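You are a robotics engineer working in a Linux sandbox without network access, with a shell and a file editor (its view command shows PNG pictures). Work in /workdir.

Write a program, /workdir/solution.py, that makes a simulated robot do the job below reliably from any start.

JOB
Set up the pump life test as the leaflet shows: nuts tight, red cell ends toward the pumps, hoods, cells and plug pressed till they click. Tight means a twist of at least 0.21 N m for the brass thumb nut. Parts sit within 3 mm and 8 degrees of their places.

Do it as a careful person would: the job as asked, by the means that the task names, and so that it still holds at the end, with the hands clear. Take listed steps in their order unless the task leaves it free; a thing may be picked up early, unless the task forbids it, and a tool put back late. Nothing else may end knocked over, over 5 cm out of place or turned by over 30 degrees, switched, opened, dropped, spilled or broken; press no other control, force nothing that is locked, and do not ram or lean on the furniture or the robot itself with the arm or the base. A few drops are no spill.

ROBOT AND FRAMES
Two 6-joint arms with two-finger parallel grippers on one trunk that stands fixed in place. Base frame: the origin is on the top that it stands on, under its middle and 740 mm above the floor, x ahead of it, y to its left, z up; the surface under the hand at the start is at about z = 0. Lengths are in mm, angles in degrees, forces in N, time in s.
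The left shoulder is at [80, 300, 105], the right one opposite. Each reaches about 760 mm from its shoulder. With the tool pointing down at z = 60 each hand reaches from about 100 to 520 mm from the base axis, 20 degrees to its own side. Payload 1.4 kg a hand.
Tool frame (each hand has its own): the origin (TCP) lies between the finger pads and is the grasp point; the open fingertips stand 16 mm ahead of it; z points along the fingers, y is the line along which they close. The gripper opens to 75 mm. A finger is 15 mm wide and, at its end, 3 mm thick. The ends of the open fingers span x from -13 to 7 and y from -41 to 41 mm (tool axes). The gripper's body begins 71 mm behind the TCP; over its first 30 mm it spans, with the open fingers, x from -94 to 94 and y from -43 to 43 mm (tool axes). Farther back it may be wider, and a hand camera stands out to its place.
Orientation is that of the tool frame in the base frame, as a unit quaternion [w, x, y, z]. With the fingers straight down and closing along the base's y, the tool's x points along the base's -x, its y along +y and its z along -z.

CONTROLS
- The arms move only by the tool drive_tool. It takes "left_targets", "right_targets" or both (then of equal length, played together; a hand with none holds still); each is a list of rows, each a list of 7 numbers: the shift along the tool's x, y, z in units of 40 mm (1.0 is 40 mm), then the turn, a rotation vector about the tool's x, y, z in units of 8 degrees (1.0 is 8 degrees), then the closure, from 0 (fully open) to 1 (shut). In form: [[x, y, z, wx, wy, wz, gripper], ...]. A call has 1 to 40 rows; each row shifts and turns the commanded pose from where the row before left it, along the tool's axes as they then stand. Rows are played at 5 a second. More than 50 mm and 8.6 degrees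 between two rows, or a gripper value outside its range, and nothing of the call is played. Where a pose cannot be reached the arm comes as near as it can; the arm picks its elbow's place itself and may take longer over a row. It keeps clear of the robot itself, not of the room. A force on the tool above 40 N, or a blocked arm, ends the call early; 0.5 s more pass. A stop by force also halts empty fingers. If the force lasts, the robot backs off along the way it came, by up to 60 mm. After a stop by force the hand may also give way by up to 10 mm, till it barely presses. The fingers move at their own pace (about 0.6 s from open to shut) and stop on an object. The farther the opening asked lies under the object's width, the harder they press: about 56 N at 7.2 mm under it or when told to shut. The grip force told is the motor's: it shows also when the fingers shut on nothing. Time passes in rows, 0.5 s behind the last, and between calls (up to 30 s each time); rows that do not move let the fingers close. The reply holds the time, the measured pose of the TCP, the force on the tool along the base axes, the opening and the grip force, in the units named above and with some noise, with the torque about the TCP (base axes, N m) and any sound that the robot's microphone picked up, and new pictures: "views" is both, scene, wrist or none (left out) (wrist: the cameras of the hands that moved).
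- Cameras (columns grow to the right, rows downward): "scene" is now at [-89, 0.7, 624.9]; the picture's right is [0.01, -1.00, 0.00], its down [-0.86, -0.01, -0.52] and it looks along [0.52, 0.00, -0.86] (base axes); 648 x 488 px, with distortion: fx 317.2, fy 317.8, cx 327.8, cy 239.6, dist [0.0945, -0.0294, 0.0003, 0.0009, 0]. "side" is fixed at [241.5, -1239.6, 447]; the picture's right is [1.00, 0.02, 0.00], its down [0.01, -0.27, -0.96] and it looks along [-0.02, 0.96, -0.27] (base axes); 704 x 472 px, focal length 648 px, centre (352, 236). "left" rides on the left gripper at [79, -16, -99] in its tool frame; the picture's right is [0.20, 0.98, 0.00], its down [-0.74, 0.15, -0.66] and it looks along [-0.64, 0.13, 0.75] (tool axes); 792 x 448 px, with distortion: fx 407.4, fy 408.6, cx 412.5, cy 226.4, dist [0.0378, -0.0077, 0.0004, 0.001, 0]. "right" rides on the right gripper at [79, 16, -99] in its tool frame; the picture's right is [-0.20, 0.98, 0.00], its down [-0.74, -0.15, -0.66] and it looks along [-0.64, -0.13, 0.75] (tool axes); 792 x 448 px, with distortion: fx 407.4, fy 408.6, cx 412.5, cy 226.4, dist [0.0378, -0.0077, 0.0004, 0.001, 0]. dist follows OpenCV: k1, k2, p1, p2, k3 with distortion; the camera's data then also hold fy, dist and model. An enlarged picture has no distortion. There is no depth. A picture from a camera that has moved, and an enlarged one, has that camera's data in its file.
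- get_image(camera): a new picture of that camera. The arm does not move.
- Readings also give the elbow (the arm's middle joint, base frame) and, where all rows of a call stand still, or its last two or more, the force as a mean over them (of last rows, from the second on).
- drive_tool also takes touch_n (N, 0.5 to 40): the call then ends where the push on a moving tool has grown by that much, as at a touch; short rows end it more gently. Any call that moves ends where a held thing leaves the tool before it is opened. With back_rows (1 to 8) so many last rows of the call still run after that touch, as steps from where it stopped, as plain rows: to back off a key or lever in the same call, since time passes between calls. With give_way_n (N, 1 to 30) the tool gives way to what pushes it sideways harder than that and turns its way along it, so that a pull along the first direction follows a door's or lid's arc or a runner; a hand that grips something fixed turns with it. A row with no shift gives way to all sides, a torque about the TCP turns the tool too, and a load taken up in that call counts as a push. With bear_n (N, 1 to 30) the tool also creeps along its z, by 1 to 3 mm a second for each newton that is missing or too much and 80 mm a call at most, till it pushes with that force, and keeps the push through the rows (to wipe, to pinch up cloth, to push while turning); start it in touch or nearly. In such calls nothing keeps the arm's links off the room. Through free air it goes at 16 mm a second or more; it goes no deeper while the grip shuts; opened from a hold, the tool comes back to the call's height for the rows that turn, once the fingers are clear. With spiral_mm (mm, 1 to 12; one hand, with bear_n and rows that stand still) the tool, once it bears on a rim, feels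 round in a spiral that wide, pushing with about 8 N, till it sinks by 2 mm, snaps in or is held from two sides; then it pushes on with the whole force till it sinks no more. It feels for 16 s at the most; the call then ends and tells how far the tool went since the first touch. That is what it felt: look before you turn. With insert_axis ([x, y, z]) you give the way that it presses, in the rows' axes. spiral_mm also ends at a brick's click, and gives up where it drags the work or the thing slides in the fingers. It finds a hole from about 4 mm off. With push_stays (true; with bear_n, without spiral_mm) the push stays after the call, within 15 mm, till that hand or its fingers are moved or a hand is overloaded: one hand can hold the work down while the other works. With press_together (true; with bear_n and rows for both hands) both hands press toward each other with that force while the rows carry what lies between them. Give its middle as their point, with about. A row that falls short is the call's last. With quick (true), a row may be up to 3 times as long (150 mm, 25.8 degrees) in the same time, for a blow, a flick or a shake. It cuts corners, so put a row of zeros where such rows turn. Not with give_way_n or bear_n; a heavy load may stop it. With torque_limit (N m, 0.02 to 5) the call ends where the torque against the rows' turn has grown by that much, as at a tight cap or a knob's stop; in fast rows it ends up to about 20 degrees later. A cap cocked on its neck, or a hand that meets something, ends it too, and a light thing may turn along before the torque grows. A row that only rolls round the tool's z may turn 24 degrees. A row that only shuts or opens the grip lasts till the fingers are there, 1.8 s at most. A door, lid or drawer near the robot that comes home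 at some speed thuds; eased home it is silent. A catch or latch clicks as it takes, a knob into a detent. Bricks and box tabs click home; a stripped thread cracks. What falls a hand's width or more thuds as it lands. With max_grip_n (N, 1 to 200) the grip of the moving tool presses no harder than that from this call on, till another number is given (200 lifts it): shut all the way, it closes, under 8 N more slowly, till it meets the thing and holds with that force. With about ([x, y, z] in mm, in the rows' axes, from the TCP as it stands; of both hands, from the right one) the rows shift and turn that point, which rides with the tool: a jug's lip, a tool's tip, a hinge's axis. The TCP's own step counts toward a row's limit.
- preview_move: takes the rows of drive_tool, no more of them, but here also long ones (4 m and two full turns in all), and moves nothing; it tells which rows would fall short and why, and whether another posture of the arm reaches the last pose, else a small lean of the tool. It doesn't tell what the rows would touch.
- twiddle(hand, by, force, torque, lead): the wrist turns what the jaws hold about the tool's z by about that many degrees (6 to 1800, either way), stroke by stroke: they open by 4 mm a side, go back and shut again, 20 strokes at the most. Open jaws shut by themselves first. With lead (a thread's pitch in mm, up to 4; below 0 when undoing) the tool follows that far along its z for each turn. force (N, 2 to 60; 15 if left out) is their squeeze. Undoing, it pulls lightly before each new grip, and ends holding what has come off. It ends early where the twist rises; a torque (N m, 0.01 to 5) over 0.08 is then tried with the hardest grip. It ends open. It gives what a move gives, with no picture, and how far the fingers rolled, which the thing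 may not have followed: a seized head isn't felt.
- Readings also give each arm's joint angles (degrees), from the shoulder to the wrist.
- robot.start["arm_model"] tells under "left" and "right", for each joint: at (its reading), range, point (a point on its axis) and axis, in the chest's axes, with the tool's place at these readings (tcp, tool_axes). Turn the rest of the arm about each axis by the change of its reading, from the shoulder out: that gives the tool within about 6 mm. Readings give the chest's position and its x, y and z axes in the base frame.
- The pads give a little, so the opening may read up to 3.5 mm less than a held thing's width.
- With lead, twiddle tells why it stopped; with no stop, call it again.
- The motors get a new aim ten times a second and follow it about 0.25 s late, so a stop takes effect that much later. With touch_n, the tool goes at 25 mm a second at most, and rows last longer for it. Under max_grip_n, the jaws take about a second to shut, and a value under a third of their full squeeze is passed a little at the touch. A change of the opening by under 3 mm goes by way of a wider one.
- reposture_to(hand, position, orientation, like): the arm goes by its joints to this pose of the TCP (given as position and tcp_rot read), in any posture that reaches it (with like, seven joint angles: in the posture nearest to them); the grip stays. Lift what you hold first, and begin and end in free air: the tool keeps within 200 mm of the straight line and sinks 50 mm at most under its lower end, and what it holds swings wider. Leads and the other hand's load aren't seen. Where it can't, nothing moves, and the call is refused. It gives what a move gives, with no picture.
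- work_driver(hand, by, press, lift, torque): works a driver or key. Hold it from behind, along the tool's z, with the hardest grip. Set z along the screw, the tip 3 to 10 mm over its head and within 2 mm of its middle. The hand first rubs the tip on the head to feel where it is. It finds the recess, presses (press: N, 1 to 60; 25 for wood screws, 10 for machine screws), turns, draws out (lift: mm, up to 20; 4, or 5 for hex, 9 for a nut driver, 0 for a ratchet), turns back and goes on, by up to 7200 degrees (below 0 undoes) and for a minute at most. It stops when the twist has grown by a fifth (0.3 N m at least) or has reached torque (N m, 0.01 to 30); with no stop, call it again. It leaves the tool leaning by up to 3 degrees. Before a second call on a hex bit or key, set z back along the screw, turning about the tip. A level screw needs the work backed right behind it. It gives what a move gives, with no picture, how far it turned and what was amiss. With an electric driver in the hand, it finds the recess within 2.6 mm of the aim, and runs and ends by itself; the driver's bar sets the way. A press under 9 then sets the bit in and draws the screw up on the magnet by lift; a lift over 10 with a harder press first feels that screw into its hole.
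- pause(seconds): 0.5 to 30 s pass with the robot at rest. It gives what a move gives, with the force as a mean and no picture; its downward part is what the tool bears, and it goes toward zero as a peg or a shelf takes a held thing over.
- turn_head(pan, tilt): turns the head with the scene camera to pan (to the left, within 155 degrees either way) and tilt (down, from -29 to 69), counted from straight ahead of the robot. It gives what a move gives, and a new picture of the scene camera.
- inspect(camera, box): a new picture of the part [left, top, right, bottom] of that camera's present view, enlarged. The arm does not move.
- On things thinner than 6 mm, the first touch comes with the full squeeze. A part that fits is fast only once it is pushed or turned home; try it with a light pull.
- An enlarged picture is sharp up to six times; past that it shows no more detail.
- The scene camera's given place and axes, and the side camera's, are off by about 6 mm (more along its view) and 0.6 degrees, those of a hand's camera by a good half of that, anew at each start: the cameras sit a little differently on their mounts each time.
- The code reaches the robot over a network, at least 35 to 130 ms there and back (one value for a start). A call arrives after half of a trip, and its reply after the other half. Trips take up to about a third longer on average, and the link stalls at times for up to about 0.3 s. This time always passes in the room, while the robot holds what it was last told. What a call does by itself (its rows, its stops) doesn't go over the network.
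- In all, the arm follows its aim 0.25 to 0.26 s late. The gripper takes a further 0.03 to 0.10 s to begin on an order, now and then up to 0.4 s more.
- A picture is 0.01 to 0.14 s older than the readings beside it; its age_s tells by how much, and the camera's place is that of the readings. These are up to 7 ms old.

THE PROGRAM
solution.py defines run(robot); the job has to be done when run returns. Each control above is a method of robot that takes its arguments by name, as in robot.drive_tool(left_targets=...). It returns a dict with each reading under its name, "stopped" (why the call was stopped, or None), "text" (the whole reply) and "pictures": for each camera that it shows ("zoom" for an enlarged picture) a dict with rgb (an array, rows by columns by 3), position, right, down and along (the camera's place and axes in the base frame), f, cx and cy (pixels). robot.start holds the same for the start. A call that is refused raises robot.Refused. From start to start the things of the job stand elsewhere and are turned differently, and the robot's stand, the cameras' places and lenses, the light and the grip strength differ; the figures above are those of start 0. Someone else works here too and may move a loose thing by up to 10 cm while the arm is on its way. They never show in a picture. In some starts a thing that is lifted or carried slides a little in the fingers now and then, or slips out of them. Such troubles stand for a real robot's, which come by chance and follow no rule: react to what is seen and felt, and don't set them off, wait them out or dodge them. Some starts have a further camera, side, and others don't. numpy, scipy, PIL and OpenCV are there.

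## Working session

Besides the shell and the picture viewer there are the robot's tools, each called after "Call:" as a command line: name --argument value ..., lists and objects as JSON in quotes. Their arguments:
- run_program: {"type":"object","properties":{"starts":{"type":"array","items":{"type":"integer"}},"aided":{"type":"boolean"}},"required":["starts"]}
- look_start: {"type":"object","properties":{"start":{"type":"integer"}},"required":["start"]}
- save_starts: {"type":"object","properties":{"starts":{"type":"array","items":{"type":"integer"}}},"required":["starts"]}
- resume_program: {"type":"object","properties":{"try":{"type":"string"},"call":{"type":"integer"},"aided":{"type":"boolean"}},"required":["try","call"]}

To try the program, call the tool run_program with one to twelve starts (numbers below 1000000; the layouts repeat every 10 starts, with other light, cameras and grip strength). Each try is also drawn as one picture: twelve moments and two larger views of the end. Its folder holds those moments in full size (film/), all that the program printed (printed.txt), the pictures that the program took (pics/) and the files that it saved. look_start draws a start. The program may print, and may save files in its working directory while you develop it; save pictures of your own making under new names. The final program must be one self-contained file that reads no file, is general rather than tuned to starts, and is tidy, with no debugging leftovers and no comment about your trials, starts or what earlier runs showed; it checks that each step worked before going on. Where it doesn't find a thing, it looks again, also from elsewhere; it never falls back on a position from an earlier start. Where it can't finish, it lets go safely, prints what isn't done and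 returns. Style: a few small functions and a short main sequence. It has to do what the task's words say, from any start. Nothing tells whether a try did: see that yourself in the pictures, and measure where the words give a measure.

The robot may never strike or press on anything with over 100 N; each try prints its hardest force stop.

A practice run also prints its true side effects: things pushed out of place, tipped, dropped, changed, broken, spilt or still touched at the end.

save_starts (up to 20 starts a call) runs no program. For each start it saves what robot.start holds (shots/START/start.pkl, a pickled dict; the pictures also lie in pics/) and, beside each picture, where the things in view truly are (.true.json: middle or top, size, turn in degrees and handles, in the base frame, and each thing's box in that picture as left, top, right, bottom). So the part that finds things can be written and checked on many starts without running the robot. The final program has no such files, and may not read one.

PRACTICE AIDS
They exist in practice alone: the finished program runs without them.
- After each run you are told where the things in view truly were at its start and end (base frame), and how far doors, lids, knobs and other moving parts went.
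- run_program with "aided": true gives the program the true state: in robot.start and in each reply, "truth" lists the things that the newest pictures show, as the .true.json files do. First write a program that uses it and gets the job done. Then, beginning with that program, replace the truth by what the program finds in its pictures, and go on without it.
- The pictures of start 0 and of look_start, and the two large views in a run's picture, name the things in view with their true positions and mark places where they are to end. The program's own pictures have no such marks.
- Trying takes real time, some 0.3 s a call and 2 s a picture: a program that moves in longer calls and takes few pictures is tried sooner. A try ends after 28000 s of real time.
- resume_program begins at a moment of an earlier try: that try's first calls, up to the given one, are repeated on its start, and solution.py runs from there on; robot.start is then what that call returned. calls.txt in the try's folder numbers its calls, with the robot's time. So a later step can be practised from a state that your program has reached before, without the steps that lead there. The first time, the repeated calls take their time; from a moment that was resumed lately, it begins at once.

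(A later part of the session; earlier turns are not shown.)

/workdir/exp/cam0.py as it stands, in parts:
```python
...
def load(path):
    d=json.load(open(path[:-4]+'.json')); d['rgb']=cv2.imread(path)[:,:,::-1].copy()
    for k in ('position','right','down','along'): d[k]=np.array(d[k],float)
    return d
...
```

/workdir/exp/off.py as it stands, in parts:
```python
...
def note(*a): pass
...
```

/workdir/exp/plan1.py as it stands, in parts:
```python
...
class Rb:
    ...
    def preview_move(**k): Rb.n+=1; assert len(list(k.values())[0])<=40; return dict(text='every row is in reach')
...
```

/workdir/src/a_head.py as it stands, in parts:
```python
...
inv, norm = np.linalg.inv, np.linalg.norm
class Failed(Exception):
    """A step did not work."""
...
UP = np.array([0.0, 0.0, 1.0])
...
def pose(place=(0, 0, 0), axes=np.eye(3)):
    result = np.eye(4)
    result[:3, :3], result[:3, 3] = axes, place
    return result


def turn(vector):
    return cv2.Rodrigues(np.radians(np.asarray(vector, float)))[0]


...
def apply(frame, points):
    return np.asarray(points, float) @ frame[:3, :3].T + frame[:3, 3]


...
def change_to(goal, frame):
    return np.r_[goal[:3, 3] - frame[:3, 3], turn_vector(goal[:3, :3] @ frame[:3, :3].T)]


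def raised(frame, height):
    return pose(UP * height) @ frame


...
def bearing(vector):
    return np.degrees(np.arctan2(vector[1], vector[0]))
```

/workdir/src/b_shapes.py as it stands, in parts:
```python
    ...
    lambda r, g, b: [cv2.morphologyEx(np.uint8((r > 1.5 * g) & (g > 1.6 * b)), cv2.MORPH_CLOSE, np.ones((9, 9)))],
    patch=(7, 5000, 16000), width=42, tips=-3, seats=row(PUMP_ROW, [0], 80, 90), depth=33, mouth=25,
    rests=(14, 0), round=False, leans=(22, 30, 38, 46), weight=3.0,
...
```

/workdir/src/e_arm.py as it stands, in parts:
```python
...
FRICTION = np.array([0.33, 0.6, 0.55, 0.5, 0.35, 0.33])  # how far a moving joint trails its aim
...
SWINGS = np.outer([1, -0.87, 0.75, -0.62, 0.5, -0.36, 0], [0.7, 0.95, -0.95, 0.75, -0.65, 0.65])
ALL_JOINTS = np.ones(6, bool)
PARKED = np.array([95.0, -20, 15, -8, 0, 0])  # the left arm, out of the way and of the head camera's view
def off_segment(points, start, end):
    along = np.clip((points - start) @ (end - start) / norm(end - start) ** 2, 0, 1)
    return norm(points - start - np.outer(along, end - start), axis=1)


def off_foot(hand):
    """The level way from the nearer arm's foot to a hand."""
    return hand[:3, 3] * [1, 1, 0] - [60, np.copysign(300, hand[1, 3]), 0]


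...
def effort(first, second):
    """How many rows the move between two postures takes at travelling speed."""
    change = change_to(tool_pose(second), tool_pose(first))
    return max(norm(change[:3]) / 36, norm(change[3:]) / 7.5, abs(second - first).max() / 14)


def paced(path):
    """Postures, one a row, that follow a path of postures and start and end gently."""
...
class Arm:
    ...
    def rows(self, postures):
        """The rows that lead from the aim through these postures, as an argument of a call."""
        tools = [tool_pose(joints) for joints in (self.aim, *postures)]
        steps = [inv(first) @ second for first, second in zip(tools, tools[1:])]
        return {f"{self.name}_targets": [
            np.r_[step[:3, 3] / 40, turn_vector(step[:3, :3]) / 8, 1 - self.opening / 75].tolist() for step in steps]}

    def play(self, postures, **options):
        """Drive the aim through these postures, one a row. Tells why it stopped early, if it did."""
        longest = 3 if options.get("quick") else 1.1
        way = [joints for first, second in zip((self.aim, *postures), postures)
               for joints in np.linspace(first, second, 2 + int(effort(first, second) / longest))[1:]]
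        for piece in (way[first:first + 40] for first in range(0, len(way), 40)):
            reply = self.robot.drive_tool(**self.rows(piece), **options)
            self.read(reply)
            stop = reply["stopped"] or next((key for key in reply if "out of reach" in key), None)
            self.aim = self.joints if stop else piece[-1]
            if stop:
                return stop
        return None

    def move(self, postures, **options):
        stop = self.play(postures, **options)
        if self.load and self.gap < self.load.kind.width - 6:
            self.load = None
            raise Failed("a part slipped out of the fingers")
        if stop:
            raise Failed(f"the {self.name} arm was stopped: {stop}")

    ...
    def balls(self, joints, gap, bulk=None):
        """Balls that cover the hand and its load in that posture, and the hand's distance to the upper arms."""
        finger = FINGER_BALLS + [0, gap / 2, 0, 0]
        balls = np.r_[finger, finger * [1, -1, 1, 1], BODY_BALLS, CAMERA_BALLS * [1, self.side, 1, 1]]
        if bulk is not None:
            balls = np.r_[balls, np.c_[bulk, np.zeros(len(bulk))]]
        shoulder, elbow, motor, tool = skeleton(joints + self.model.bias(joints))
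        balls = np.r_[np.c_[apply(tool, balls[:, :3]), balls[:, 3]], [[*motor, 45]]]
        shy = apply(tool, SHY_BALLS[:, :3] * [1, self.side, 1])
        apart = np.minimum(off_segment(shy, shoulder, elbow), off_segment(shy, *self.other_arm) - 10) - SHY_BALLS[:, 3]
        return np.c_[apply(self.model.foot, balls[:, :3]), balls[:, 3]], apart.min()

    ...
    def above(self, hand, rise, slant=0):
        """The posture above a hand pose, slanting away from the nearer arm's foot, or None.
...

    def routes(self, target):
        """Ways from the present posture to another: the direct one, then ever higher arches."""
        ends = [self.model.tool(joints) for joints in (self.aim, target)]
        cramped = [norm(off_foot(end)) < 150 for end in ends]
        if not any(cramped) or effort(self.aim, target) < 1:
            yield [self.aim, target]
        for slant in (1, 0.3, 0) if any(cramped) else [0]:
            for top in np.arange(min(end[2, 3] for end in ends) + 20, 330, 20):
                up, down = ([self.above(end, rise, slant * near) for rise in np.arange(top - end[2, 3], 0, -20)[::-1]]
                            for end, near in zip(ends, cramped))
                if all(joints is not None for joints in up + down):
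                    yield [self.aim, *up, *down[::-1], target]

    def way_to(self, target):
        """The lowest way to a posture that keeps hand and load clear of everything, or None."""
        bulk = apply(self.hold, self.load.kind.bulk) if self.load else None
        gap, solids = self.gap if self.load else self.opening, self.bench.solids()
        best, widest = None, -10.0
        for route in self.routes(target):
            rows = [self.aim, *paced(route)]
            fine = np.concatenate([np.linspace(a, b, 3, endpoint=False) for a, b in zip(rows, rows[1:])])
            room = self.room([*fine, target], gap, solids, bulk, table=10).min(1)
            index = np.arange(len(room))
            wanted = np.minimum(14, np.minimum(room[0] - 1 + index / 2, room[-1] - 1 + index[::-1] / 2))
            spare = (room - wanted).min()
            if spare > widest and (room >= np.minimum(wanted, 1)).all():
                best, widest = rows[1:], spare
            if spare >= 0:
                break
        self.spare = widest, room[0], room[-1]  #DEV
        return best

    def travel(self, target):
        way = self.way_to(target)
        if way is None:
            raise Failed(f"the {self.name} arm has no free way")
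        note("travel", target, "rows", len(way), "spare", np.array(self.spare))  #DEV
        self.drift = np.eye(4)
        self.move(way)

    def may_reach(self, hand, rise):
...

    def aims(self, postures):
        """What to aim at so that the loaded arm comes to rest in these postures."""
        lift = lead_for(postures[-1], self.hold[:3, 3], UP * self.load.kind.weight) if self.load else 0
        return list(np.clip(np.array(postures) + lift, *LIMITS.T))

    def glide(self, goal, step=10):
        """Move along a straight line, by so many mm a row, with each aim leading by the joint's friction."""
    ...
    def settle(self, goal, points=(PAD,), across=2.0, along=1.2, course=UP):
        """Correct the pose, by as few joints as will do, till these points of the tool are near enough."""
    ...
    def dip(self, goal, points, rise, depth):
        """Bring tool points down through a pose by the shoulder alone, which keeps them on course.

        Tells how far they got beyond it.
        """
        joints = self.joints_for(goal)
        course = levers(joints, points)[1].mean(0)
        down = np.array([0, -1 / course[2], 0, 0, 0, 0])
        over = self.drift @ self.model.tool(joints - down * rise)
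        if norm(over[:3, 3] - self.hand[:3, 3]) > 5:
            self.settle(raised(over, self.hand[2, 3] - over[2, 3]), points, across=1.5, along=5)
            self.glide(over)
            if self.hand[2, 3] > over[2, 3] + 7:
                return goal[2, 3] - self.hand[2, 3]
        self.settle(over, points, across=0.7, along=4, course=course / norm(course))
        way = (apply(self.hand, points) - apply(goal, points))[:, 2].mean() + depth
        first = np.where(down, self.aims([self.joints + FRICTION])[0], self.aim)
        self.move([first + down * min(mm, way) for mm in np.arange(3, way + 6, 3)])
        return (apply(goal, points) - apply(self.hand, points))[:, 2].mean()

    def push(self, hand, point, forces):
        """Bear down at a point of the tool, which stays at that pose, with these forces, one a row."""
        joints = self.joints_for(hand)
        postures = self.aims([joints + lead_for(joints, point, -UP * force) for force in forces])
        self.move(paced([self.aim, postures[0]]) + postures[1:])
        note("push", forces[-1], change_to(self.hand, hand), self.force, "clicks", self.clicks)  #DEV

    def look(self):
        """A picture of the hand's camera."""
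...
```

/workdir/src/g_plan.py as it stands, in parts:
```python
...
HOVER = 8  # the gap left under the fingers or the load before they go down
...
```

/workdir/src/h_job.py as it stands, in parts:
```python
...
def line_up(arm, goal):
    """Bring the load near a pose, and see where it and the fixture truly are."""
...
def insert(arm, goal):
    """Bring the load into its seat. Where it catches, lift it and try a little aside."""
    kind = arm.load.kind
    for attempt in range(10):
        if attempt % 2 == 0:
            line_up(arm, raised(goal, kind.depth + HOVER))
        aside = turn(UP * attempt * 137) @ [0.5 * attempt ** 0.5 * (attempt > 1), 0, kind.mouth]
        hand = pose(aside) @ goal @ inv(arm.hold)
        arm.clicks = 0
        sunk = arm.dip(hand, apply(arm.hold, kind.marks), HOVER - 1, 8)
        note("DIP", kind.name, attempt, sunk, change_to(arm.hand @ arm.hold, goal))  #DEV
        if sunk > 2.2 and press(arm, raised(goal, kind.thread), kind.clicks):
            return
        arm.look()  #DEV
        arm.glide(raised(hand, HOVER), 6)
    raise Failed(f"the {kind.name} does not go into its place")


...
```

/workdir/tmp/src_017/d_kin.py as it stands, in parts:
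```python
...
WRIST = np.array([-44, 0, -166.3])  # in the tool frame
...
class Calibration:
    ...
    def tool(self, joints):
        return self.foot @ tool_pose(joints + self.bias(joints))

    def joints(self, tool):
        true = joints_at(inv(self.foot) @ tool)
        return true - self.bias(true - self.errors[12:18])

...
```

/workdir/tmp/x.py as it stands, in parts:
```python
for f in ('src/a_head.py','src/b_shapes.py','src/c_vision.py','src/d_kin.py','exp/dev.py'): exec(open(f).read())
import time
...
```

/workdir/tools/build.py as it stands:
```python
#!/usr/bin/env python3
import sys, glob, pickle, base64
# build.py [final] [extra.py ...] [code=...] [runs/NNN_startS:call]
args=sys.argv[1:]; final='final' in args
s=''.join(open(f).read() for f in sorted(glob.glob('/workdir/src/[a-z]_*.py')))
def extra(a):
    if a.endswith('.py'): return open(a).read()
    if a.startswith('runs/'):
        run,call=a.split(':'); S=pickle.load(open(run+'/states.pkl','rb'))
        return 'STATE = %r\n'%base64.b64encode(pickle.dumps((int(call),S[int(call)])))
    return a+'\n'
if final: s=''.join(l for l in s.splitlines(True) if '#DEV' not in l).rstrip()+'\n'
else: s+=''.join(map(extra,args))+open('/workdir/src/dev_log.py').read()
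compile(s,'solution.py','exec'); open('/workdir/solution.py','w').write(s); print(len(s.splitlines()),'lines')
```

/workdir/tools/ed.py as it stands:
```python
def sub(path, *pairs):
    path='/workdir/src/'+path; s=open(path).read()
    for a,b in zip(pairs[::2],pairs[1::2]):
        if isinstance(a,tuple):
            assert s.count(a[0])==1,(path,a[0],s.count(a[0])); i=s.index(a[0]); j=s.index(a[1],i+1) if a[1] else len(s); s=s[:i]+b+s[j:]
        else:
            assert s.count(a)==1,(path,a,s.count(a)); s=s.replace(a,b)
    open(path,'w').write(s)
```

```bash
cd /workdir && cat > /tmp/e3.py <<'E'
import sys; sys.path.insert(0,'tools')
from ed import sub
sub('e_arm.py',
'''            stop = reply["stopped"] or next((key for key in reply if "out of reach" in key), None)
            self.aim = self.joints if stop else piece[-1]
            if stop:
                return stop
        return None
''','''            if reply["stopped"] or "out of reach" in reply["text"]:
                self.aim = self.joints
                return reply["stopped"]
            self.aim = piece[-1]
        return None
''',
('    def routes(self','    def aims(self'),
'''    def routes(self, target):
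        """Ways from the present posture to another: the direct one, then ever higher arches."""
        ends = [self.model.tool(joints) for joints in (self.aim, target)]
        ranges = [norm(off_foot(end)) for end in ends]
        if min(ranges) > 150 or effort(self.aim, target) < 1:
            yield [self.aim, target]
        for slant in (0, 1) if min(ranges) > 150 else (1, 0.3, 0):
            for top in np.arange(min(end[2, 3] for end in ends) + 20, 330, 20):
                up, down = ([self.above(end, rise, slant * (far < 230)) for rise in np.arange(top - end[2, 3], 0, -20)]
                            for end, far in zip(ends, ranges))
                if all(joints is not None for joints in up + down):
                    yield [self.aim, *up[::-1], *down, target]

    def ways_to(self, target):
        """Ways to a posture that keep hand and load clear of everything: roomy ones first."""
        bulk = apply(self.hold, self.load.kind.bulk) if self.load else None
        gap, solids = self.gap if self.load else self.opening, self.bench.solids()
        narrow = []
        for route in self.routes(target):
            way = paced(route)
            fine = np.concatenate([np.linspace(a, b, 3, endpoint=False) for a, b in zip([self.aim, *way], way)])
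            room = self.room([*fine, target], gap, solids, bulk, table=10).min(1)
            index = np.arange(len(room))
            wanted = np.minimum(14, np.minimum(room[0] - 1 + index / 2, room[-1] - 1 + index[::-1] / 2))
            lack = (wanted - room).max()
            if lack <= 0:
                self.spare = -lack, room[0], room[-1]  #DEV
                yield way
            elif lack < 10 and (room >= np.minimum(wanted, 1)).all():
                narrow.append((lack, way))
        for lack, way in sorted(narrow, key=lambda pair: pair[0]):
            self.spare = -lack, room[0], room[-1]  #DEV
            yield way

    def allows(self, way, further=()):
        """Whether the robot, which keeps clear of itself, would go this way and on through further postures."""
        postures = [*way[::-1 - len(way) // 34][::-1], *further]
        return "fall short" not in self.robot.preview_move(**self.rows(postures))["text"]

    def travel(self, target):
        way = next(filter(self.allows, self.ways_to(target)), None)
        if way is None:
            raise Failed(f"the {self.name} arm has no free way")
        note("travel", target, "rows", len(way), "spare", np.array(self.spare))  #DEV
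        self.drift = np.eye(4)
        self.move(way)
        if effort(self.joints, target) > 1:
            raise Failed(f"the {self.name} arm did not arrive")

    def may_reach(self, hand, rise):
        """Whether the hand can come down to a pose. Near the robot's own body the robot is asked."""
        if norm(off_foot(hand)) > 260:
            return True
        descent = [self.model.joints(raised(hand, height)) for height in (rise, rise / 2, 0)]
        key = tuple(descent[0].round(1))
        if key not in self.verdicts:
            way = next(self.ways_to(descent[0]), None)
            swings = self.aims([joints + 1.4 * swing for joints in descent for swing in SWINGS[:2]])
            self.verdicts[key] = way is not None and self.allows(way, swings)
            note("may", self.name, hand[:3, 3], descent[0], way is not None, self.verdicts[key])  #DEV
        return self.verdicts[key]

''',
"off_segment(shy, *self.other_arm) - 10)","off_segment(shy, *self.other_arm) - 20)",
('''        if norm(over[:3, 3] - self.hand[:3, 3]) > 5:''','''    def push(self'''),
'''        self.settle(over, points, across=0.7, along=4, course=course / norm(course))

        def sunk():
            return (apply(goal, points) - apply(self.hand, points))[:, 2].mean()

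        way = depth - sunk()
        first = np.where(down, self.aims([self.joints + FRICTION])[0], self.aim)
        self.move([first + down * min(mm, way) for mm in np.arange(3, way + 6, 3)])
        if sunk() < 3:
            note("STALL", sunk(), change_to(self.hand, goal))  #DEV
            self.move([*(self.aim + WIGGLE), self.aim])
        return sunk()

''',
"Tells how far they got beyond it.","Where they catch, the wrist wiggles. Tells how far they got beyond the pose.",
"ALL_JOINTS = np","""WIGGLE = np.array([[0, 0, 0, size * np.cos(angle), size * np.sin(angle), 0]
                   for size in (0.9, 1.3) for angle in np.radians(range(0, 360, 60))])
ALL_JOINTS = np""")
sub('h_job.py',
('''    for attempt in range(10):
        if attempt % 2''','''        note("DIP"'''),
'''    for attempt in range(14):
        if attempt % 2 == 0:
            line_up(arm, raised(goal, kind.depth + HOVER))
        hand = raised(goal, kind.mouth) @ inv(arm.hold)
        to_wrist = bearing(apply(hand, WRIST) - goal[:3, 3])  # a touch bends the hand the other way
        aside = [0.5, 0, 0] + turn(UP * attempt * 137) @ [0.5 * attempt ** 0.5 * (attempt > 1), 0, 0]
        hand = pose(turn(UP * to_wrist) @ aside) @ hand
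        arm.clicks = 0
        sunk = arm.dip(hand, apply(arm.hold, kind.marks), rise - 1, 8)
''',
'''    kind = arm.load.kind
    for attempt''','''    kind = arm.load.kind
    rise = kind.depth + HOVER - kind.mouth
    for attempt''',
"arm.glide(raised(hand, HOVER), 6)","arm.glide(raised(hand, rise), 6)")
sub('b_shapes.py',"depth=33, mouth=25","depth=35, mouth=25")
E
python3 /tmp/e3.py && grep -n "way_to" src/*.py exp/plan1.py; grep -m2 -o "out of reach.\{0,100\}" runs/018_start220/log.txt; ls runs/018_start220; python3 - <<'E'
import pickle
s=pickle.load(open('/workdir/shots/0/start.pkl','rb')); print(s.keys()); print(s['text'][:300])
E
grep -rn "out of reach" runs/01[0-4]*/printed.txt runs/00*/printed.txt runs/00*/log.txt 2>/dev/null | cut -c1-300 | head -5
```

```text
out of reach, approached as far as the arm can': "row 2 (row 2: the arm would meet the robot's body; short by 4.
out of reach, approached as far as the arm can ['fit_all', 'carry_out', 'take', 'grip', 'settle', 'swing_out', '
calls.txt
film
film.png
log.txt
pics
printed.txt
solution.py
states.pkl
views.pkl
dict_keys(['stopped', 'text', 'time_s', 'left_position', 'left_tcp_rot', 'left_ft_force', 'left_ft_torque', 'left_finger_gap', 'left_finger_force', 'left_joint angles', 'left_elbow', 'right_position', 'right_tcp_rot', 'right_ft_force', 'right_ft_torque', 'right_finger_gap', 'right_finger_force', 'right_joint angles', 'right_elbow', 'chest position', 'chest axes', 'head pan, tilt', 'pictures', 'arm_model'])
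time_s: 0.0
left_position: [396.6, 295.7, 120.8]
left_tcp_rot: [-0.004, -0.001, 1.0, -0.004]
left_ft_force: [0.7, -0.1, -0.2]
left_ft_torque: [0.01, 0.02, 0.02]
left_finger_gap: 75.0
left_finger_force: 0.0
left_joint angles: [0.5, 24.8, 0.0, 75.3, 80.4, 89.6, 0.5]
left_elbow: [191.0, 299.1, 345.1]
r
runs/009_start100/log.txt:115:[142 224s 288r]    REPLY {'left hand out of reach, approached as far as the arm can': "row 16 (row 16: the arm would meet the robot's body; short by 13.0 mm and 0.0 degrees)"} F [ 0.1 -0.2  1.2] M [-0.02 -0.01 -0.05] gap 75.0
runs/009_start100/log.txt:116:[142 224s 288r] FAILED the left arm was stopped: left hand out of reach, approached as far as the arm can Traceback (most recent call last):
runs/009_start100/log.txt:131:<run_path>.Failed: the left arm was stopped: left hand out of reach, approached as far as the arm can
runs/009_start100/log.txt:137:[148 232s 298r]    REPLY {'left hand out of reach, approached as far as the arm can': "row 2 (row 2: the arm would meet the robot's body; short by 7.0 mm and 3.0 degrees)"} F [1.  1.9 1.3] M [-0.03  0.05  0.  ] gap 75.0
runs/009_start100/log.txt:138:[148 232s 298r] FAILED the left arm was stopped: left hand out of reach, approached as far as the arm can ast):
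```

```bash
cd /workdir && python3 - <<'E'
import sys; sys.path.insert(0,'tools')
from ed import sub
sub('e_arm.py','''"out of reach" in reply["text"]:''','''any("out of reach" in key for key in reply):''')
E
timeout 500 python3 exp/plan1.py 205 207 | cut -c1-260; python3 tools/build.py
```

```text
== 205 20
[136. 171. 190. 193. 196. 198. 200. 201. 202. 203. 202. 201. 200. 198. 195. 191. 189.] 18.90575049995815
[140. 174. 194. 197. 199. 202. 203. 205. 205. 205. 205. 203. 201. 199. 195. 191. 189.] 30.0
 socket [l [287 290] L22 c1.4 p6] [l [171 143] L22 c1.0 p4] [l [215 308] L22 c1.0 p2] [l [148 255] L0 c2.6 p1]
 pump [l [384 321] L22 c1.2 p0] [l [384 261] L22 c1.1 p0] [l [444 321] L22 c1.2 p0] [l [444 261] L22 c1.2 p0]
 bar [l [464  41] L22 c3.4 p0]
 nut [l [  99 -156] L0 c4.3 p1] [r [ 366 -314] L0 c3.4 p0]
 hood [l [103 -62] L22 c1.0 p5] [r [ 195 -159] L22 c1.7 p3] [r [ 354 -170] L22 c1.4 p2] [r [ 120 -226] L-15 c5.0 p2]
 cell [r [ 444 -289] L26 c3.5 p0] [r [ 444 -151] L26 c3.3 p0] [r via[150   2] [ 443 -243] L26 c5.0 p72 18s] [l [150   2] L26 c2.5 p0] [r via[150   2] [ 444 -216] L26 c4.8 p66 14s] [l [150   2] L26 c2.7 p0]
 plug [r [ 281 -198] L22 c0.8 p2]
== 207 20
[136. 171. 190. 193. 196. 198. 200. 201. 202. 203. 202. 201. 200. 198. 195. 191. 189.] 19.438008568907822
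[140. 174. 194. 197. 199. 202. 203. 205. 205. 205. 205. 203. 201. 199. 195. 191. 189.] 30.0
 socket [l [285 240] L22 c1.7 p8] [l [168 139] L22 c1.3 p5] [l [213 243] L22 c1.2 p3] [l [159 263] L0 c2.7 p2]
 pump [l [382 269] L22 c1.6 p0] [l [382 209] L22 c1.4 p0] [l [442 269] L22 c1.4 p0] [l [442 209] L22 c1.3 p0]
 bar [r [463 -10] L22 c3.6 p0]
 nut [r via[150   0] [ 284 -335] L0 c5.0 p15 6s] [l [150   0] L0 c3.0 p0] [r [ 163 -291] L0 c3.1 p1]
 hood [r [ 277 -227] L22 c1.6 p6] [r [ 220 -225] L22 c1.3 p4] [r [ 365 -232] L22 c1.1 p2] [r [ 131 -166] L22 c1.1 p2]
 cell [r [ 444 -341] L26 c3.0 p0] [r [ 443 -203] L26 c2.8 p0] [r via[150   2] [ 443 -295] L26 c4.8 p65 21s] [l [150   2] L26 c2.8 p0] [r via[150   2] [ 443 -249] L26 c5.1 p66 18s] [l [150   2] L26 c3.1 p0]
 plug [r [ 357 -319] L22 c0.9 p1]
1721 lines
```

Call:
run_program --starts '[230,231,232,233,234,235,236,237,238,239]'

```text
start 230: the program ran to its end; ended at 1548 s after 1146 calls; force stops 0; side effects: none; picture: runs/019_start230/film.png
truly, at the start (base frame, mm): clamp bar middle [470.0, -3.0, 20.0], turned -89.0 degrees; contact socket middle [166.0, 268.0, 13.0], turned -88.0 degrees; green-banded pump middle [390.0, 275.0, 55.0], turned -90.0 degrees; contact socket middle [151.0, 137.0, 13.0], turned -119.0 degrees; green-banded pump middle [450.0, 275.0, 55.0], turned -20.0 degrees; contact socket middle [300.0, 299.0, 13.0], turned -96.0 degrees; green-banded pump middle [390.0, 215.0, 55.0], turned 50.0 degrees; contact socket middle [294.0, 186.0, 13.0], turned -80.0 degrees; green-banded pump middle [450.0, 215.0, 55.0], turned 120.0 degrees; blue battery cell middle [450.0, -198.0, 13.0], turned -90.0 degrees; mist hood middle [119.0, -139.0, 25.0], turned -59.0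 degrees; blue battery cell middle [450.0, -244.0, 13.0], turned 90.0 degrees; mist hood middle [174.0, -175.0, 25.0], turned -73.0 degrees; blue battery cell middle [450.0, -290.0, 13.0], turned 90.0 degrees; mist hood middle [288.0, -196.0, 25.0], turned -112.0 degrees; blue battery cell middle [450.0, -336.0, 13.0], turned -90.0 degrees
truly, at the end (base frame, mm): clamp bar middle [349.0, -6.0, 86.0], turned -90.0 degrees; contact socket middle [350.0, 69.0, 25.0], turned 166.0 degrees; green-banded pump middle [349.0, -79.0, 65.0], turned -147.0 degrees; contact socket middle [349.0, 20.0, 25.0], turned -133.0 degrees; green-banded pump middle [349.0, 20.0, 65.0], turned -92.0 degrees; contact socket middle [349.0, -80.0, 25.0], turned -175.0 degrees; green-banded pump middle [349.0, -31.0, 65.0], turned -7.0 degrees; contact socket middle [350.0, -31.0, 25.0], turned -111.0 degrees; green-banded pump middle [351.0, 69.0, 65.0], turned 77.0 degrees; blue battery cell middle [274.0, 20.0, 23.0], turned -90.0 degrees; mist hood middle [349.0, 69.0, 111.0], turned -13.0 degrees; blue battery cell middle [274.0, -80.0, 22.0], turned -90.0 degrees; mist hood middle [349.0, -31.0, 111.0], turned -48.0 degrees; blue battery cell middle [274.0, -30.0, 22.0], turned -90.0 degrees; mist hood middle [349.0, 19.0, 111.0], turned -90.0 degrees; blue battery cell middle [274.0, 70.0, 22.0], turned -90.0 degrees
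The pump life test is set up.

start 231: the program ran to its end; ended at 1492 s after 1084 calls; force stops 0; side effects: none; picture: runs/019_start231/film.png
truly, at the start (base frame, mm): clamp bar middle [420.0, 45.0, 20.0], turned -90.0 degrees; contact socket middle [137.0, 330.0, 13.0], turned -82.0 degrees; green-banded pump middle [340.0, 325.0, 55.0], turned -90.0 degrees; contact socket middle [131.0, 213.0, 13.0], turned -100.0 degrees; green-banded pump middle [400.0, 325.0, 55.0], turned -20.0 degrees; contact socket middle [194.0, 246.0, 13.0], turned -68.0 degrees; green-banded pump middle [340.0, 265.0, 55.0], turned 50.0 degrees; contact socket middle [267.0, 269.0, 13.0], turned -95.0 degrees; green-banded pump middle [400.0, 265.0, 55.0], turned 120.0 degrees; blue battery cell middle [400.0, -148.0, 13.0], turned -90.0 degrees; mist hood middle [148.0, -124.0, 25.0], turned -82.0 degrees; blue battery cell middle [400.0, -194.0, 13.0], turned 90.0 degrees; mist hood middle [151.0, -254.0, 25.0], turned -53.0 degrees; blue battery cell middle [403.0, -255.0, 13.0], turned 90.0 degrees; mist hood middle [154.0, -180.0, 25.0], turned -86.0 degrees; blue battery cell middle [400.0, -286.0, 13.0], turned -90.0 degrees
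truly, at the end (base frame, mm): clamp bar middle [299.0, 45.0, 86.0], turned -90.0 degrees; contact socket middle [299.0, 120.0, 25.0], turned 179.0 degrees; green-banded pump middle [299.0, -30.0, 65.0], turned -149.0 degrees; contact socket middle [299.0, 70.0, 25.0], turned -144.0 degrees; green-banded pump middle [299.0, 70.0, 65.0], turned -48.0 degrees; contact socket middle [300.0, -30.0, 25.0], turned -168.0 degrees; green-banded pump middle [299.0, 20.0, 65.0], turned -23.0 degrees; contact socket middle [299.0, 20.0, 25.0], turned -166.0 degrees; green-banded pump middle [299.0, 120.0, 65.0], turned 47.0 degrees; blue battery cell middle [224.0, 70.0, 22.0], turned -90.0 degrees; mist hood middle [299.0, 120.0, 111.0], turned -55.0 degrees; blue battery cell middle [224.0, -30.0, 22.0], turned -90.0 degrees; mist hood middle [299.0, -30.0, 111.0], turned 127.0 degrees; blue battery cell middle [224.0, 20.0, 22.0], turned -90.0 degrees; mist hood middle [299.0, 20.0, 111.0], turned -64.0 degrees; blue battery cell middle [224.0, 120.0, 22.0], turned -90.0 degrees
Trying again, as no socket can be gripped.
Trying again, as no socket can be gripped.
The pump life test is set up.

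start 232: the program ran to its end; ended at 1462 s after 1075 calls; force stops 0; side effects: none; picture: runs/019_start232/film.png
truly, at the start (base frame, mm): clamp bar middle [470.0, -5.0, 20.0], turned -90.0 degrees; contact socket middle [150.0, 241.0, 13.0], turned -88.0 degrees; green-banded pump middle [390.0, 275.0, 55.0], turned -90.0 degrees; contact socket middle [156.0, 110.0, 13.0], turned -78.0 degrees; green-banded pump middle [450.0, 275.0, 55.0], turned -20.0 degrees; contact socket middle [277.0, 271.0, 13.0], turned -68.0 degrees; green-banded pump middle [390.0, 215.0, 55.0], turned 50.0 degrees; contact socket middle [291.0, 204.0, 13.0], turned -85.0 degrees; green-banded pump middle [450.0, 215.0, 55.0], turned 120.0 degrees; blue battery cell middle [450.0, -198.0, 13.0], turned -90.0 degrees; mist hood middle [181.0, -186.0, 25.0], turned -56.0 degrees; blue battery cell middle [450.0, -244.0, 13.0], turned 90.0 degrees; mist hood middle [238.0, -269.0, 25.0], turned -76.0 degrees; blue battery cell middle [457.0, -275.0, 13.0], turned 90.0 degrees; mist hood middle [351.0, -194.0, 25.0], turned -92.0 degrees; blue battery cell middle [439.0, -336.0, 13.0], turned -91.0 degrees
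truly, at the end (base frame, mm): clamp bar middle [349.0, -4.0, 86.0], turned -90.0 degrees; contact socket middle [349.0, 70.0, 25.0], turned -163.0 degrees; green-banded pump middle [350.0, -80.0, 65.0], turned -135.0 degrees; contact socket middle [349.0, -80.0, 25.0], turned -115.0 degrees; green-banded pump middle [348.0, 21.0, 65.0], turned -48.0 degrees; contact socket middle [349.0, 20.0, 25.0], turned -120.0 degrees; green-banded pump middle [350.0, -30.0, 65.0], turned -9.0 degrees; contact socket middle [350.0, -30.0, 25.0], turned -110.0 degrees; green-banded pump middle [349.0, 71.0, 65.0], turned 94.0 degrees; blue battery cell middle [274.0, 20.0, 22.0], turned -90.0 degrees; mist hood middle [349.0, -29.0, 111.0], turned -25.0 degrees; blue battery cell middle [274.0, -30.0, 22.0], turned -90.0 degrees; mist hood middle [349.0, 21.0, 111.0], turned -22.0 degrees; blue battery cell middle [274.0, -80.0, 22.0], turned -90.0 degrees; mist hood middle [349.0, -79.0, 111.0], turned -71.0 degrees; blue battery cell middle [274.0, 70.0, 22.0], turned -90.0 degrees
The pump life test is set up.

start 233: the program ran to its end; ended at 1506 s after 1064 calls; force stops 0; side effects: none; picture: runs/019_start233/film.png
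truly, at the start (base frame, mm): clamp bar middle [473.0, -3.0, 20.0], turned -90.0 degrees; contact socket middle [155.0, 184.0, 13.0], turned -80.0 degrees; green-banded pump middle [390.0, 275.0, 55.0], turned -90.0 degrees; contact socket middle [154.0, 97.0, 13.0], turned -81.0 degrees; green-banded pump middle [450.0, 275.0, 55.0], turned -20.0 degrees; contact socket middle [196.0, 301.0, 13.0], turned -113.0 degrees; green-banded pump middle [390.0, 215.0, 55.0], turned 50.0 degrees; contact socket middle [236.0, 228.0, 13.0], turned -100.0 degrees; green-banded pump middle [450.0, 215.0, 55.0], turned 120.0 degrees; blue battery cell middle [450.0, -198.0, 13.0], turned -90.0 degrees; mist hood middle [155.0, -158.0, 25.0], turned -51.0 degrees; blue battery cell middle [437.0, -259.0, 13.0], turned 89.0 degrees; mist hood middle [245.0, -293.0, 25.0], turned -64.0 degrees; blue battery cell middle [450.0, -290.0, 13.0], turned 90.0 degrees; mist hood middle [378.0, -214.0, 25.0], turned -86.0 degrees; blue battery cell middle [450.0, -336.0, 13.0], turned -90.0 degrees
truly, at the end (base frame, mm): clamp bar middle [350.0, -5.0, 86.0], turned -90.0 degrees; contact socket middle [349.0, 21.0, 25.0], turned -116.0 degrees; green-banded pump middle [350.0, -80.0, 65.0], turned -122.0 degrees; contact socket middle [350.0, -81.0, 25.0], turned -108.0 degrees; green-banded pump middle [349.0, 21.0, 65.0], turned -49.0 degrees; contact socket middle [349.0, 70.0, 25.0], turned 139.0 degrees; green-banded pump middle [348.0, -29.0, 65.0], turned -8.0 degrees; contact socket middle [349.0, -30.0, 25.0], turned -143.0 degrees; green-banded pump middle [349.0, 70.0, 65.0], turned 106.0 degrees; blue battery cell middle [274.0, 20.0, 22.0], turned -90.0 degrees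; mist hood middle [350.0, 20.0, 111.0], turned -39.0 degrees; blue battery cell middle [274.0, -30.0, 22.0], turned -89.0 degrees; mist hood middle [350.0, -30.0, 111.0], turned 10.0 degrees; blue battery cell middle [274.0, -80.0, 22.0], turned -89.0 degrees; mist hood middle [350.0, -80.0, 111.0], turned -52.0 degrees; blue battery cell middle [274.0, 70.0, 22.0], turned -90.0 degrees
The pump life test is set up.

start 234: the program ran to its end; ended at 1450 s after 1061 calls; force stops 0; side effects: none; picture: runs/019_start234/film.png
truly, at the start (base frame, mm): clamp bar middle [420.0, 45.0, 20.0], turned -90.0 degrees; contact socket middle [200.0, 329.0, 13.0], turned -85.0 degrees; green-banded pump middle [340.0, 325.0, 55.0], turned -90.0 degrees; contact socket middle [115.0, 199.0, 13.0], turned -104.0 degrees; green-banded pump middle [400.0, 325.0, 55.0], turned -20.0 degrees; contact socket middle [198.0, 267.0, 13.0], turned -125.0 degrees; green-banded pump middle [340.0, 265.0, 55.0], turned 50.0 degrees; contact socket middle [273.0, 301.0, 13.0], turned -91.0 degrees; green-banded pump middle [400.0, 265.0, 55.0], turned 120.0 degrees; blue battery cell middle [400.0, -148.0, 13.0], turned -90.0 degrees; mist hood middle [104.0, -43.0, 25.0], turned -104.0 degrees; blue battery cell middle [400.0, -194.0, 13.0], turned 90.0 degrees; mist hood middle [90.0, -123.0, 25.0], turned -95.0 degrees; blue battery cell middle [400.0, -240.0, 13.0], turned 90.0 degrees; mist hood middle [181.0, -149.0, 25.0], turned -62.0 degrees; blue battery cell middle [399.0, -286.0, 13.0], turned -91.0 degrees
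truly, at the end (base frame, mm): clamp bar middle [299.0, 46.0, 86.0], turned -90.0 degrees; contact socket middle [299.0, 20.0, 25.0], turned 164.0 degrees; green-banded pump middle [299.0, 19.0, 65.0], turned -168.0 degrees; contact socket middle [299.0, 120.0, 25.0], turned -144.0 degrees; green-banded pump middle [298.0, 120.0, 65.0], turned -38.0 degrees; contact socket middle [300.0, 69.0, 25.0], turned 167.0 degrees; green-banded pump middle [299.0, -29.0, 65.0], turned 3.0 degrees; contact socket middle [299.0, -29.0, 25.0], turned 149.0 degrees; green-banded pump middle [300.0, 69.0, 65.0], turned 88.0 degrees; blue battery cell middle [224.0, 70.0, 22.0], turned -90.0 degrees; mist hood middle [299.0, 121.0, 111.0], turned -48.0 degrees; blue battery cell middle [224.0, -30.0, 22.0], turned -90.0 degrees; mist hood middle [299.0, 71.0, 111.0], turned -94.0 degrees; blue battery cell middle [224.0, 20.0, 22.0], turned -89.0 degrees; mist hood middle [299.0, 21.0, 111.0], turned -29.0 degrees; blue battery cell middle [224.0, 120.0, 22.0], turned -90.0 degrees
The pump life test is set up.

start 235: the program ran to its end; ended at 1479 s after 1084 calls; force stops 0; side effects: none; picture: runs/019_start235/film.png
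truly, at the start (base frame, mm): clamp bar middle [470.0, 45.0, 20.0], turned -90.0 degrees; contact socket middle [154.0, 260.0, 13.0], turned -80.0 degrees; green-banded pump middle [390.0, 325.0, 55.0], turned -90.0 degrees; contact socket middle [178.0, 147.0, 13.0], turned -76.0 degrees; green-banded pump middle [450.0, 325.0, 55.0], turned -20.0 degrees; contact socket middle [222.0, 313.0, 13.0], turned -51.0 degrees; green-banded pump middle [390.0, 265.0, 55.0], turned 50.0 degrees; contact socket middle [294.0, 294.0, 13.0], turned -68.0 degrees; green-banded pump middle [450.0, 265.0, 55.0], turned 120.0 degrees; blue battery cell middle [450.0, -148.0, 13.0], turned -90.0 degrees; mist hood middle [109.0, -60.0, 25.0], turned -58.0 degrees; blue battery cell middle [451.0, -213.0, 13.0], turned 90.0 degrees; mist hood middle [127.0, -223.0, 25.0], turned -59.0 degrees; blue battery cell middle [450.0, -240.0, 13.0], turned 90.0 degrees; mist hood middle [360.0, -166.0, 25.0], turned -68.0 degrees; blue battery cell middle [450.0, -286.0, 13.0], turned -90.0 degrees
truly, at the end (base frame, mm): clamp bar middle [349.0, 45.0, 86.0], turned -90.0 degrees; contact socket middle [349.0, 120.0, 25.0], turned -179.0 degrees; green-banded pump middle [349.0, -30.0, 65.0], turned -138.0 degrees; contact socket middle [349.0, 20.0, 25.0], turned -89.0 degrees; green-banded pump middle [349.0, 71.0, 65.0], turned -51.0 degrees; contact socket middle [350.0, 70.0, 25.0], turned -139.0 degrees; green-banded pump middle [348.0, 21.0, 65.0], turned 19.0 degrees; contact socket middle [349.0, -30.0, 25.0], turned -160.0 degrees; green-banded pump middle [349.0, 120.0, 65.0], turned 105.0 degrees; blue battery cell middle [274.0, 70.0, 22.0], turned -90.0 degrees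; mist hood middle [349.0, 120.0, 111.0], turned -11.0 degrees; blue battery cell middle [274.0, -30.0, 22.0], turned -90.0 degrees; mist hood middle [349.0, -30.0, 111.0], turned -150.0 degrees; blue battery cell middle [274.0, 20.0, 22.0], turned -90.0 degrees; mist hood middle [349.0, 20.0, 111.0], turned -52.0 degrees; blue battery cell middle [274.0, 120.0, 22.0], turned -90.0 degrees
Trying again, as the nut is no longer where it was.
The pump life test is set up.

start 236: the program ran to its end; ended at 1481 s after 1141 calls; force stops 0; side effects: none; picture: runs/019_start236/film.png
truly, at the start (base frame, mm): clamp bar middle [470.0, -5.0, 20.0], turned -90.0 degrees; contact socket middle [165.0, 239.0, 13.0], turned -95.0 degrees; green-banded pump middle [390.0, 275.0, 55.0], turned -90.0 degrees; contact socket middle [115.0, 79.0, 13.0], turned -99.0 degrees; green-banded pump middle [450.0, 275.0, 55.0], turned -20.0 degrees; contact socket middle [234.0, 282.0, 13.0], turned -62.0 degrees; green-banded pump middle [390.0, 215.0, 55.0], turned 50.0 degrees; contact socket middle [260.0, 195.0, 13.0], turned -126.0 degrees; green-banded pump middle [450.0, 215.0, 55.0], turned 120.0 degrees; blue battery cell middle [450.0, -198.0, 13.0], turned -90.0 degrees; mist hood middle [163.0, -139.0, 25.0], turned -107.0 degrees; blue battery cell middle [450.0, -244.0, 13.0], turned 90.0 degrees; mist hood middle [119.0, -206.0, 25.0], turned -96.0 degrees; blue battery cell middle [450.0, -305.0, 13.0], turned 90.0 degrees; mist hood middle [238.0, -231.0, 25.0], turned -85.0 degrees; blue battery cell middle [450.0, -336.0, 13.0], turned -90.0 degrees
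truly, at the end (base frame, mm): clamp bar middle [349.0, -4.0, 86.0], turned -90.0 degrees; contact socket middle [349.0, 70.0, 25.0], turned 175.0 degrees; green-banded pump middle [348.0, -80.0, 65.0], turned -133.0 degrees; contact socket middle [349.0, -80.0, 25.0], turned -114.0 degrees; green-banded pump middle [349.0, 20.0, 65.0], turned -43.0 degrees; contact socket middle [349.0, 20.0, 25.0], turned -131.0 degrees; green-banded pump middle [349.0, -31.0, 65.0], turned -7.0 degrees; contact socket middle [349.0, -31.0, 25.0], turned -149.0 degrees; green-banded pump middle [349.0, 71.0, 65.0], turned 96.0 degrees; blue battery cell middle [274.0, 70.0, 22.0], turned -90.0 degrees; mist hood middle [349.0, 71.0, 111.0], turned -60.0 degrees; blue battery cell middle [274.0, -80.0, 22.0], turned -90.0 degrees; mist hood middle [349.0, -79.0, 111.0], turned -79.0 degrees; blue battery cell middle [274.0, -30.0, 22.0], turned -90.0 degrees; mist hood middle [349.0, -29.0, 111.0], turned -45.0 degrees; blue battery cell middle [274.0, 20.0, 22.0], turned -90.0 degrees
Trying again, as the socket is no longer where it was.
The pump life test is set up.

start 237: the program ran to its end; ended at 1494 s after 1104 calls; force stops 0; side effects: none; picture: runs/019_start237/film.png
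truly, at the start (base frame, mm): clamp bar middle [470.0, -5.0, 20.0], turned -90.0 degrees; contact socket middle [168.0, 270.0, 13.0], turned -96.0 degrees; green-banded pump middle [390.0, 275.0, 55.0], turned -90.0 degrees; contact socket middle [177.0, 146.0, 13.0], turned -78.0 degrees; green-banded pump middle [450.0, 275.0, 55.0], turned -20.0 degrees; contact socket middle [222.0, 250.0, 13.0], turned -79.0 degrees; green-banded pump middle [390.0, 215.0, 55.0], turned 50.0 degrees; contact socket middle [294.0, 246.0, 13.0], turned -72.0 degrees; green-banded pump middle [450.0, 215.0, 55.0], turned 120.0 degrees; blue battery cell middle [450.0, -198.0, 13.0], turned -90.0 degrees; mist hood middle [138.0, -160.0, 25.0], turned -110.0 degrees; blue battery cell middle [450.0, -244.0, 13.0], turned 90.0 degrees; mist hood middle [226.0, -219.0, 25.0], turned -98.0 degrees; blue battery cell middle [450.0, -290.0, 13.0], turned 90.0 degrees; mist hood middle [284.0, -222.0, 25.0], turned -102.0 degrees; blue battery cell middle [450.0, -336.0, 13.0], turned -90.0 degrees
truly, at the end (base frame, mm): clamp bar middle [350.0, -4.0, 86.0], turned -90.0 degrees; contact socket middle [349.0, 70.0, 25.0], turned 169.0 degrees; green-banded pump middle [349.0, -79.0, 65.0], turned -133.0 degrees; contact socket middle [349.0, -30.0, 25.0], turned -90.0 degrees; green-banded pump middle [350.0, 20.0, 65.0], turned -47.0 degrees; contact socket middle [350.0, 20.0, 25.0], turned -139.0 degrees; green-banded pump middle [349.0, -30.0, 65.0], turned -7.0 degrees; contact socket middle [349.0, -80.0, 25.0], turned -148.0 degrees; green-banded pump middle [349.0, 71.0, 65.0], turned 94.0 degrees; blue battery cell middle [274.0, 20.0, 22.0], turned -90.0 degrees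; mist hood middle [350.0, 71.0, 111.0], turned -72.0 degrees; blue battery cell middle [274.0, -80.0, 22.0], turned -90.0 degrees; mist hood middle [350.0, -29.0, 111.0], turned -58.0 degrees; blue battery cell middle [274.0, -30.0, 22.0], turned -89.0 degrees; mist hood middle [350.0, 21.0, 111.0], turned -70.0 degrees; blue battery cell middle [274.0, 70.0, 22.0], turned -90.0 degrees
The pump life test is set up.

start 238: the program ran to its end; ended at 1494 s after 1103 calls; force stops 0; side effects: none; picture: runs/019_start238/film.png
truly, at the start (base frame, mm): clamp bar middle [470.0, -5.0, 20.0], turned -90.0 degrees; contact socket middle [150.0, 264.0, 13.0], turned -109.0 degrees; green-banded pump middle [390.0, 275.0, 55.0], turned -90.0 degrees; contact socket middle [219.0, 189.0, 13.0], turned -82.0 degrees; green-banded pump middle [450.0, 275.0, 55.0], turned -20.0 degrees; contact socket middle [293.0, 276.0, 13.0], turned -98.0 degrees; green-banded pump middle [390.0, 215.0, 55.0], turned 50.0 degrees; contact socket middle [321.0, 211.0, 13.0], turned -77.0 degrees; green-banded pump middle [450.0, 215.0, 55.0], turned 120.0 degrees; blue battery cell middle [450.0, -198.0, 13.0], turned -90.0 degrees; mist hood middle [198.0, -207.0, 25.0], turned -117.0 degrees; blue battery cell middle [450.0, -244.0, 13.0], turned 90.0 degrees; mist hood middle [345.0, -325.0, 25.0], turned -62.0 degrees; blue battery cell middle [450.0, -290.0, 13.0], turned 90.0 degrees; mist hood middle [272.0, -223.0, 25.0], turned -97.0 degrees; blue battery cell middle [450.0, -336.0, 13.0], turned -90.0 degrees
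truly, at the end (base frame, mm): clamp bar middle [350.0, -4.0, 86.0], turned -90.0 degrees; contact socket middle [350.0, 70.0, 25.0], turned 158.0 degrees; green-banded pump middle [351.0, -79.0, 65.0], turned -145.0 degrees; contact socket middle [350.0, -30.0, 25.0], turned -130.0 degrees; green-banded pump middle [349.0, 21.0, 65.0], turned -42.0 degrees; contact socket middle [351.0, -80.0, 25.0], turned -175.0 degrees; green-banded pump middle [350.0, -29.0, 65.0], turned -7.0 degrees; contact socket middle [350.0, 21.0, 25.0], turned -129.0 degrees; green-banded pump middle [350.0, 71.0, 65.0], turned 65.0 degrees; blue battery cell middle [274.0, 20.0, 22.0], turned -90.0 degrees; mist hood middle [350.0, -29.0, 111.0], turned -79.0 degrees; blue battery cell middle [274.0, -80.0, 22.0], turned -90.0 degrees; mist hood middle [350.0, 21.0, 111.0], turned -14.0 degrees; blue battery cell middle [274.0, -30.0, 22.0], turned -90.0 degrees; mist hood middle [350.0, 71.0, 111.0], turned -73.0 degrees; blue battery cell middle [274.0, 70.0, 23.0], turned -90.0 degrees
The pump life test is set up.

start 239: the program ran to its end; ended at 1462 s after 1098 calls; force stops 0; side effects: none; picture: runs/019_start239/film.png
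truly, at the start (base frame, mm): clamp bar middle [470.0, -5.0, 20.0], turned -90.0 degrees; contact socket middle [305.0, 333.0, 13.0], turned -81.0 degrees; green-banded pump middle [390.0, 275.0, 55.0], turned -90.0 degrees; contact socket middle [253.0, 195.0, 13.0], turned -67.0 degrees; green-banded pump middle [450.0, 275.0, 55.0], turned -20.0 degrees; contact socket middle [249.0, 300.0, 13.0], turned -108.0 degrees; green-banded pump middle [390.0, 215.0, 55.0], turned 50.0 degrees; contact socket middle [185.0, 210.0, 13.0], turned -54.0 degrees; green-banded pump middle [450.0, 215.0, 55.0], turned 120.0 degrees; blue battery cell middle [450.0, -198.0, 13.0], turned -90.0 degrees; mist hood middle [184.0, -155.0, 25.0], turned -104.0 degrees; blue battery cell middle [450.0, -244.0, 13.0], turned 90.0 degrees; mist hood middle [245.0, -215.0, 25.0], turned -106.0 degrees; blue battery cell middle [450.0, -290.0, 13.0], turned 90.0 degrees; mist hood middle [300.0, -213.0, 25.0], turned -73.0 degrees; blue battery cell middle [450.0, -336.0, 13.0], turned -90.0 degrees
truly, at the end (base frame, mm): clamp bar middle [349.0, -6.0, 86.0], turned -90.0 degrees; contact socket middle [350.0, -80.0, 25.0], turned -177.0 degrees; green-banded pump middle [350.0, -80.0, 65.0], turned -144.0 degrees; contact socket middle [349.0, -30.0, 25.0], turned -111.0 degrees; green-banded pump middle [349.0, 20.0, 65.0], turned -89.0 degrees; contact socket middle [350.0, 20.0, 25.0], turned -180.0 degrees; green-banded pump middle [348.0, -30.0, 65.0], turned -4.0 degrees; contact socket middle [349.0, 70.0, 25.0], turned -120.0 degrees; green-banded pump middle [349.0, 69.0, 65.0], turned 66.0 degrees; blue battery cell middle [274.0, 20.0, 22.0], turned -90.0 degrees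; mist hood middle [349.0, 19.0, 111.0], turned -92.0 degrees; blue battery cell middle [274.0, -80.0, 22.0], turned -90.0 degrees; mist hood middle [349.0, -31.0, 111.0], turned -65.0 degrees; blue battery cell middle [274.0, -30.0, 22.0], turned -90.0 degrees; mist hood middle [349.0, 69.0, 111.0], turned -29.0 degrees; blue battery cell middle [274.0, 70.0, 22.0], turned -90.0 degrees
The pump life test is set up.
```

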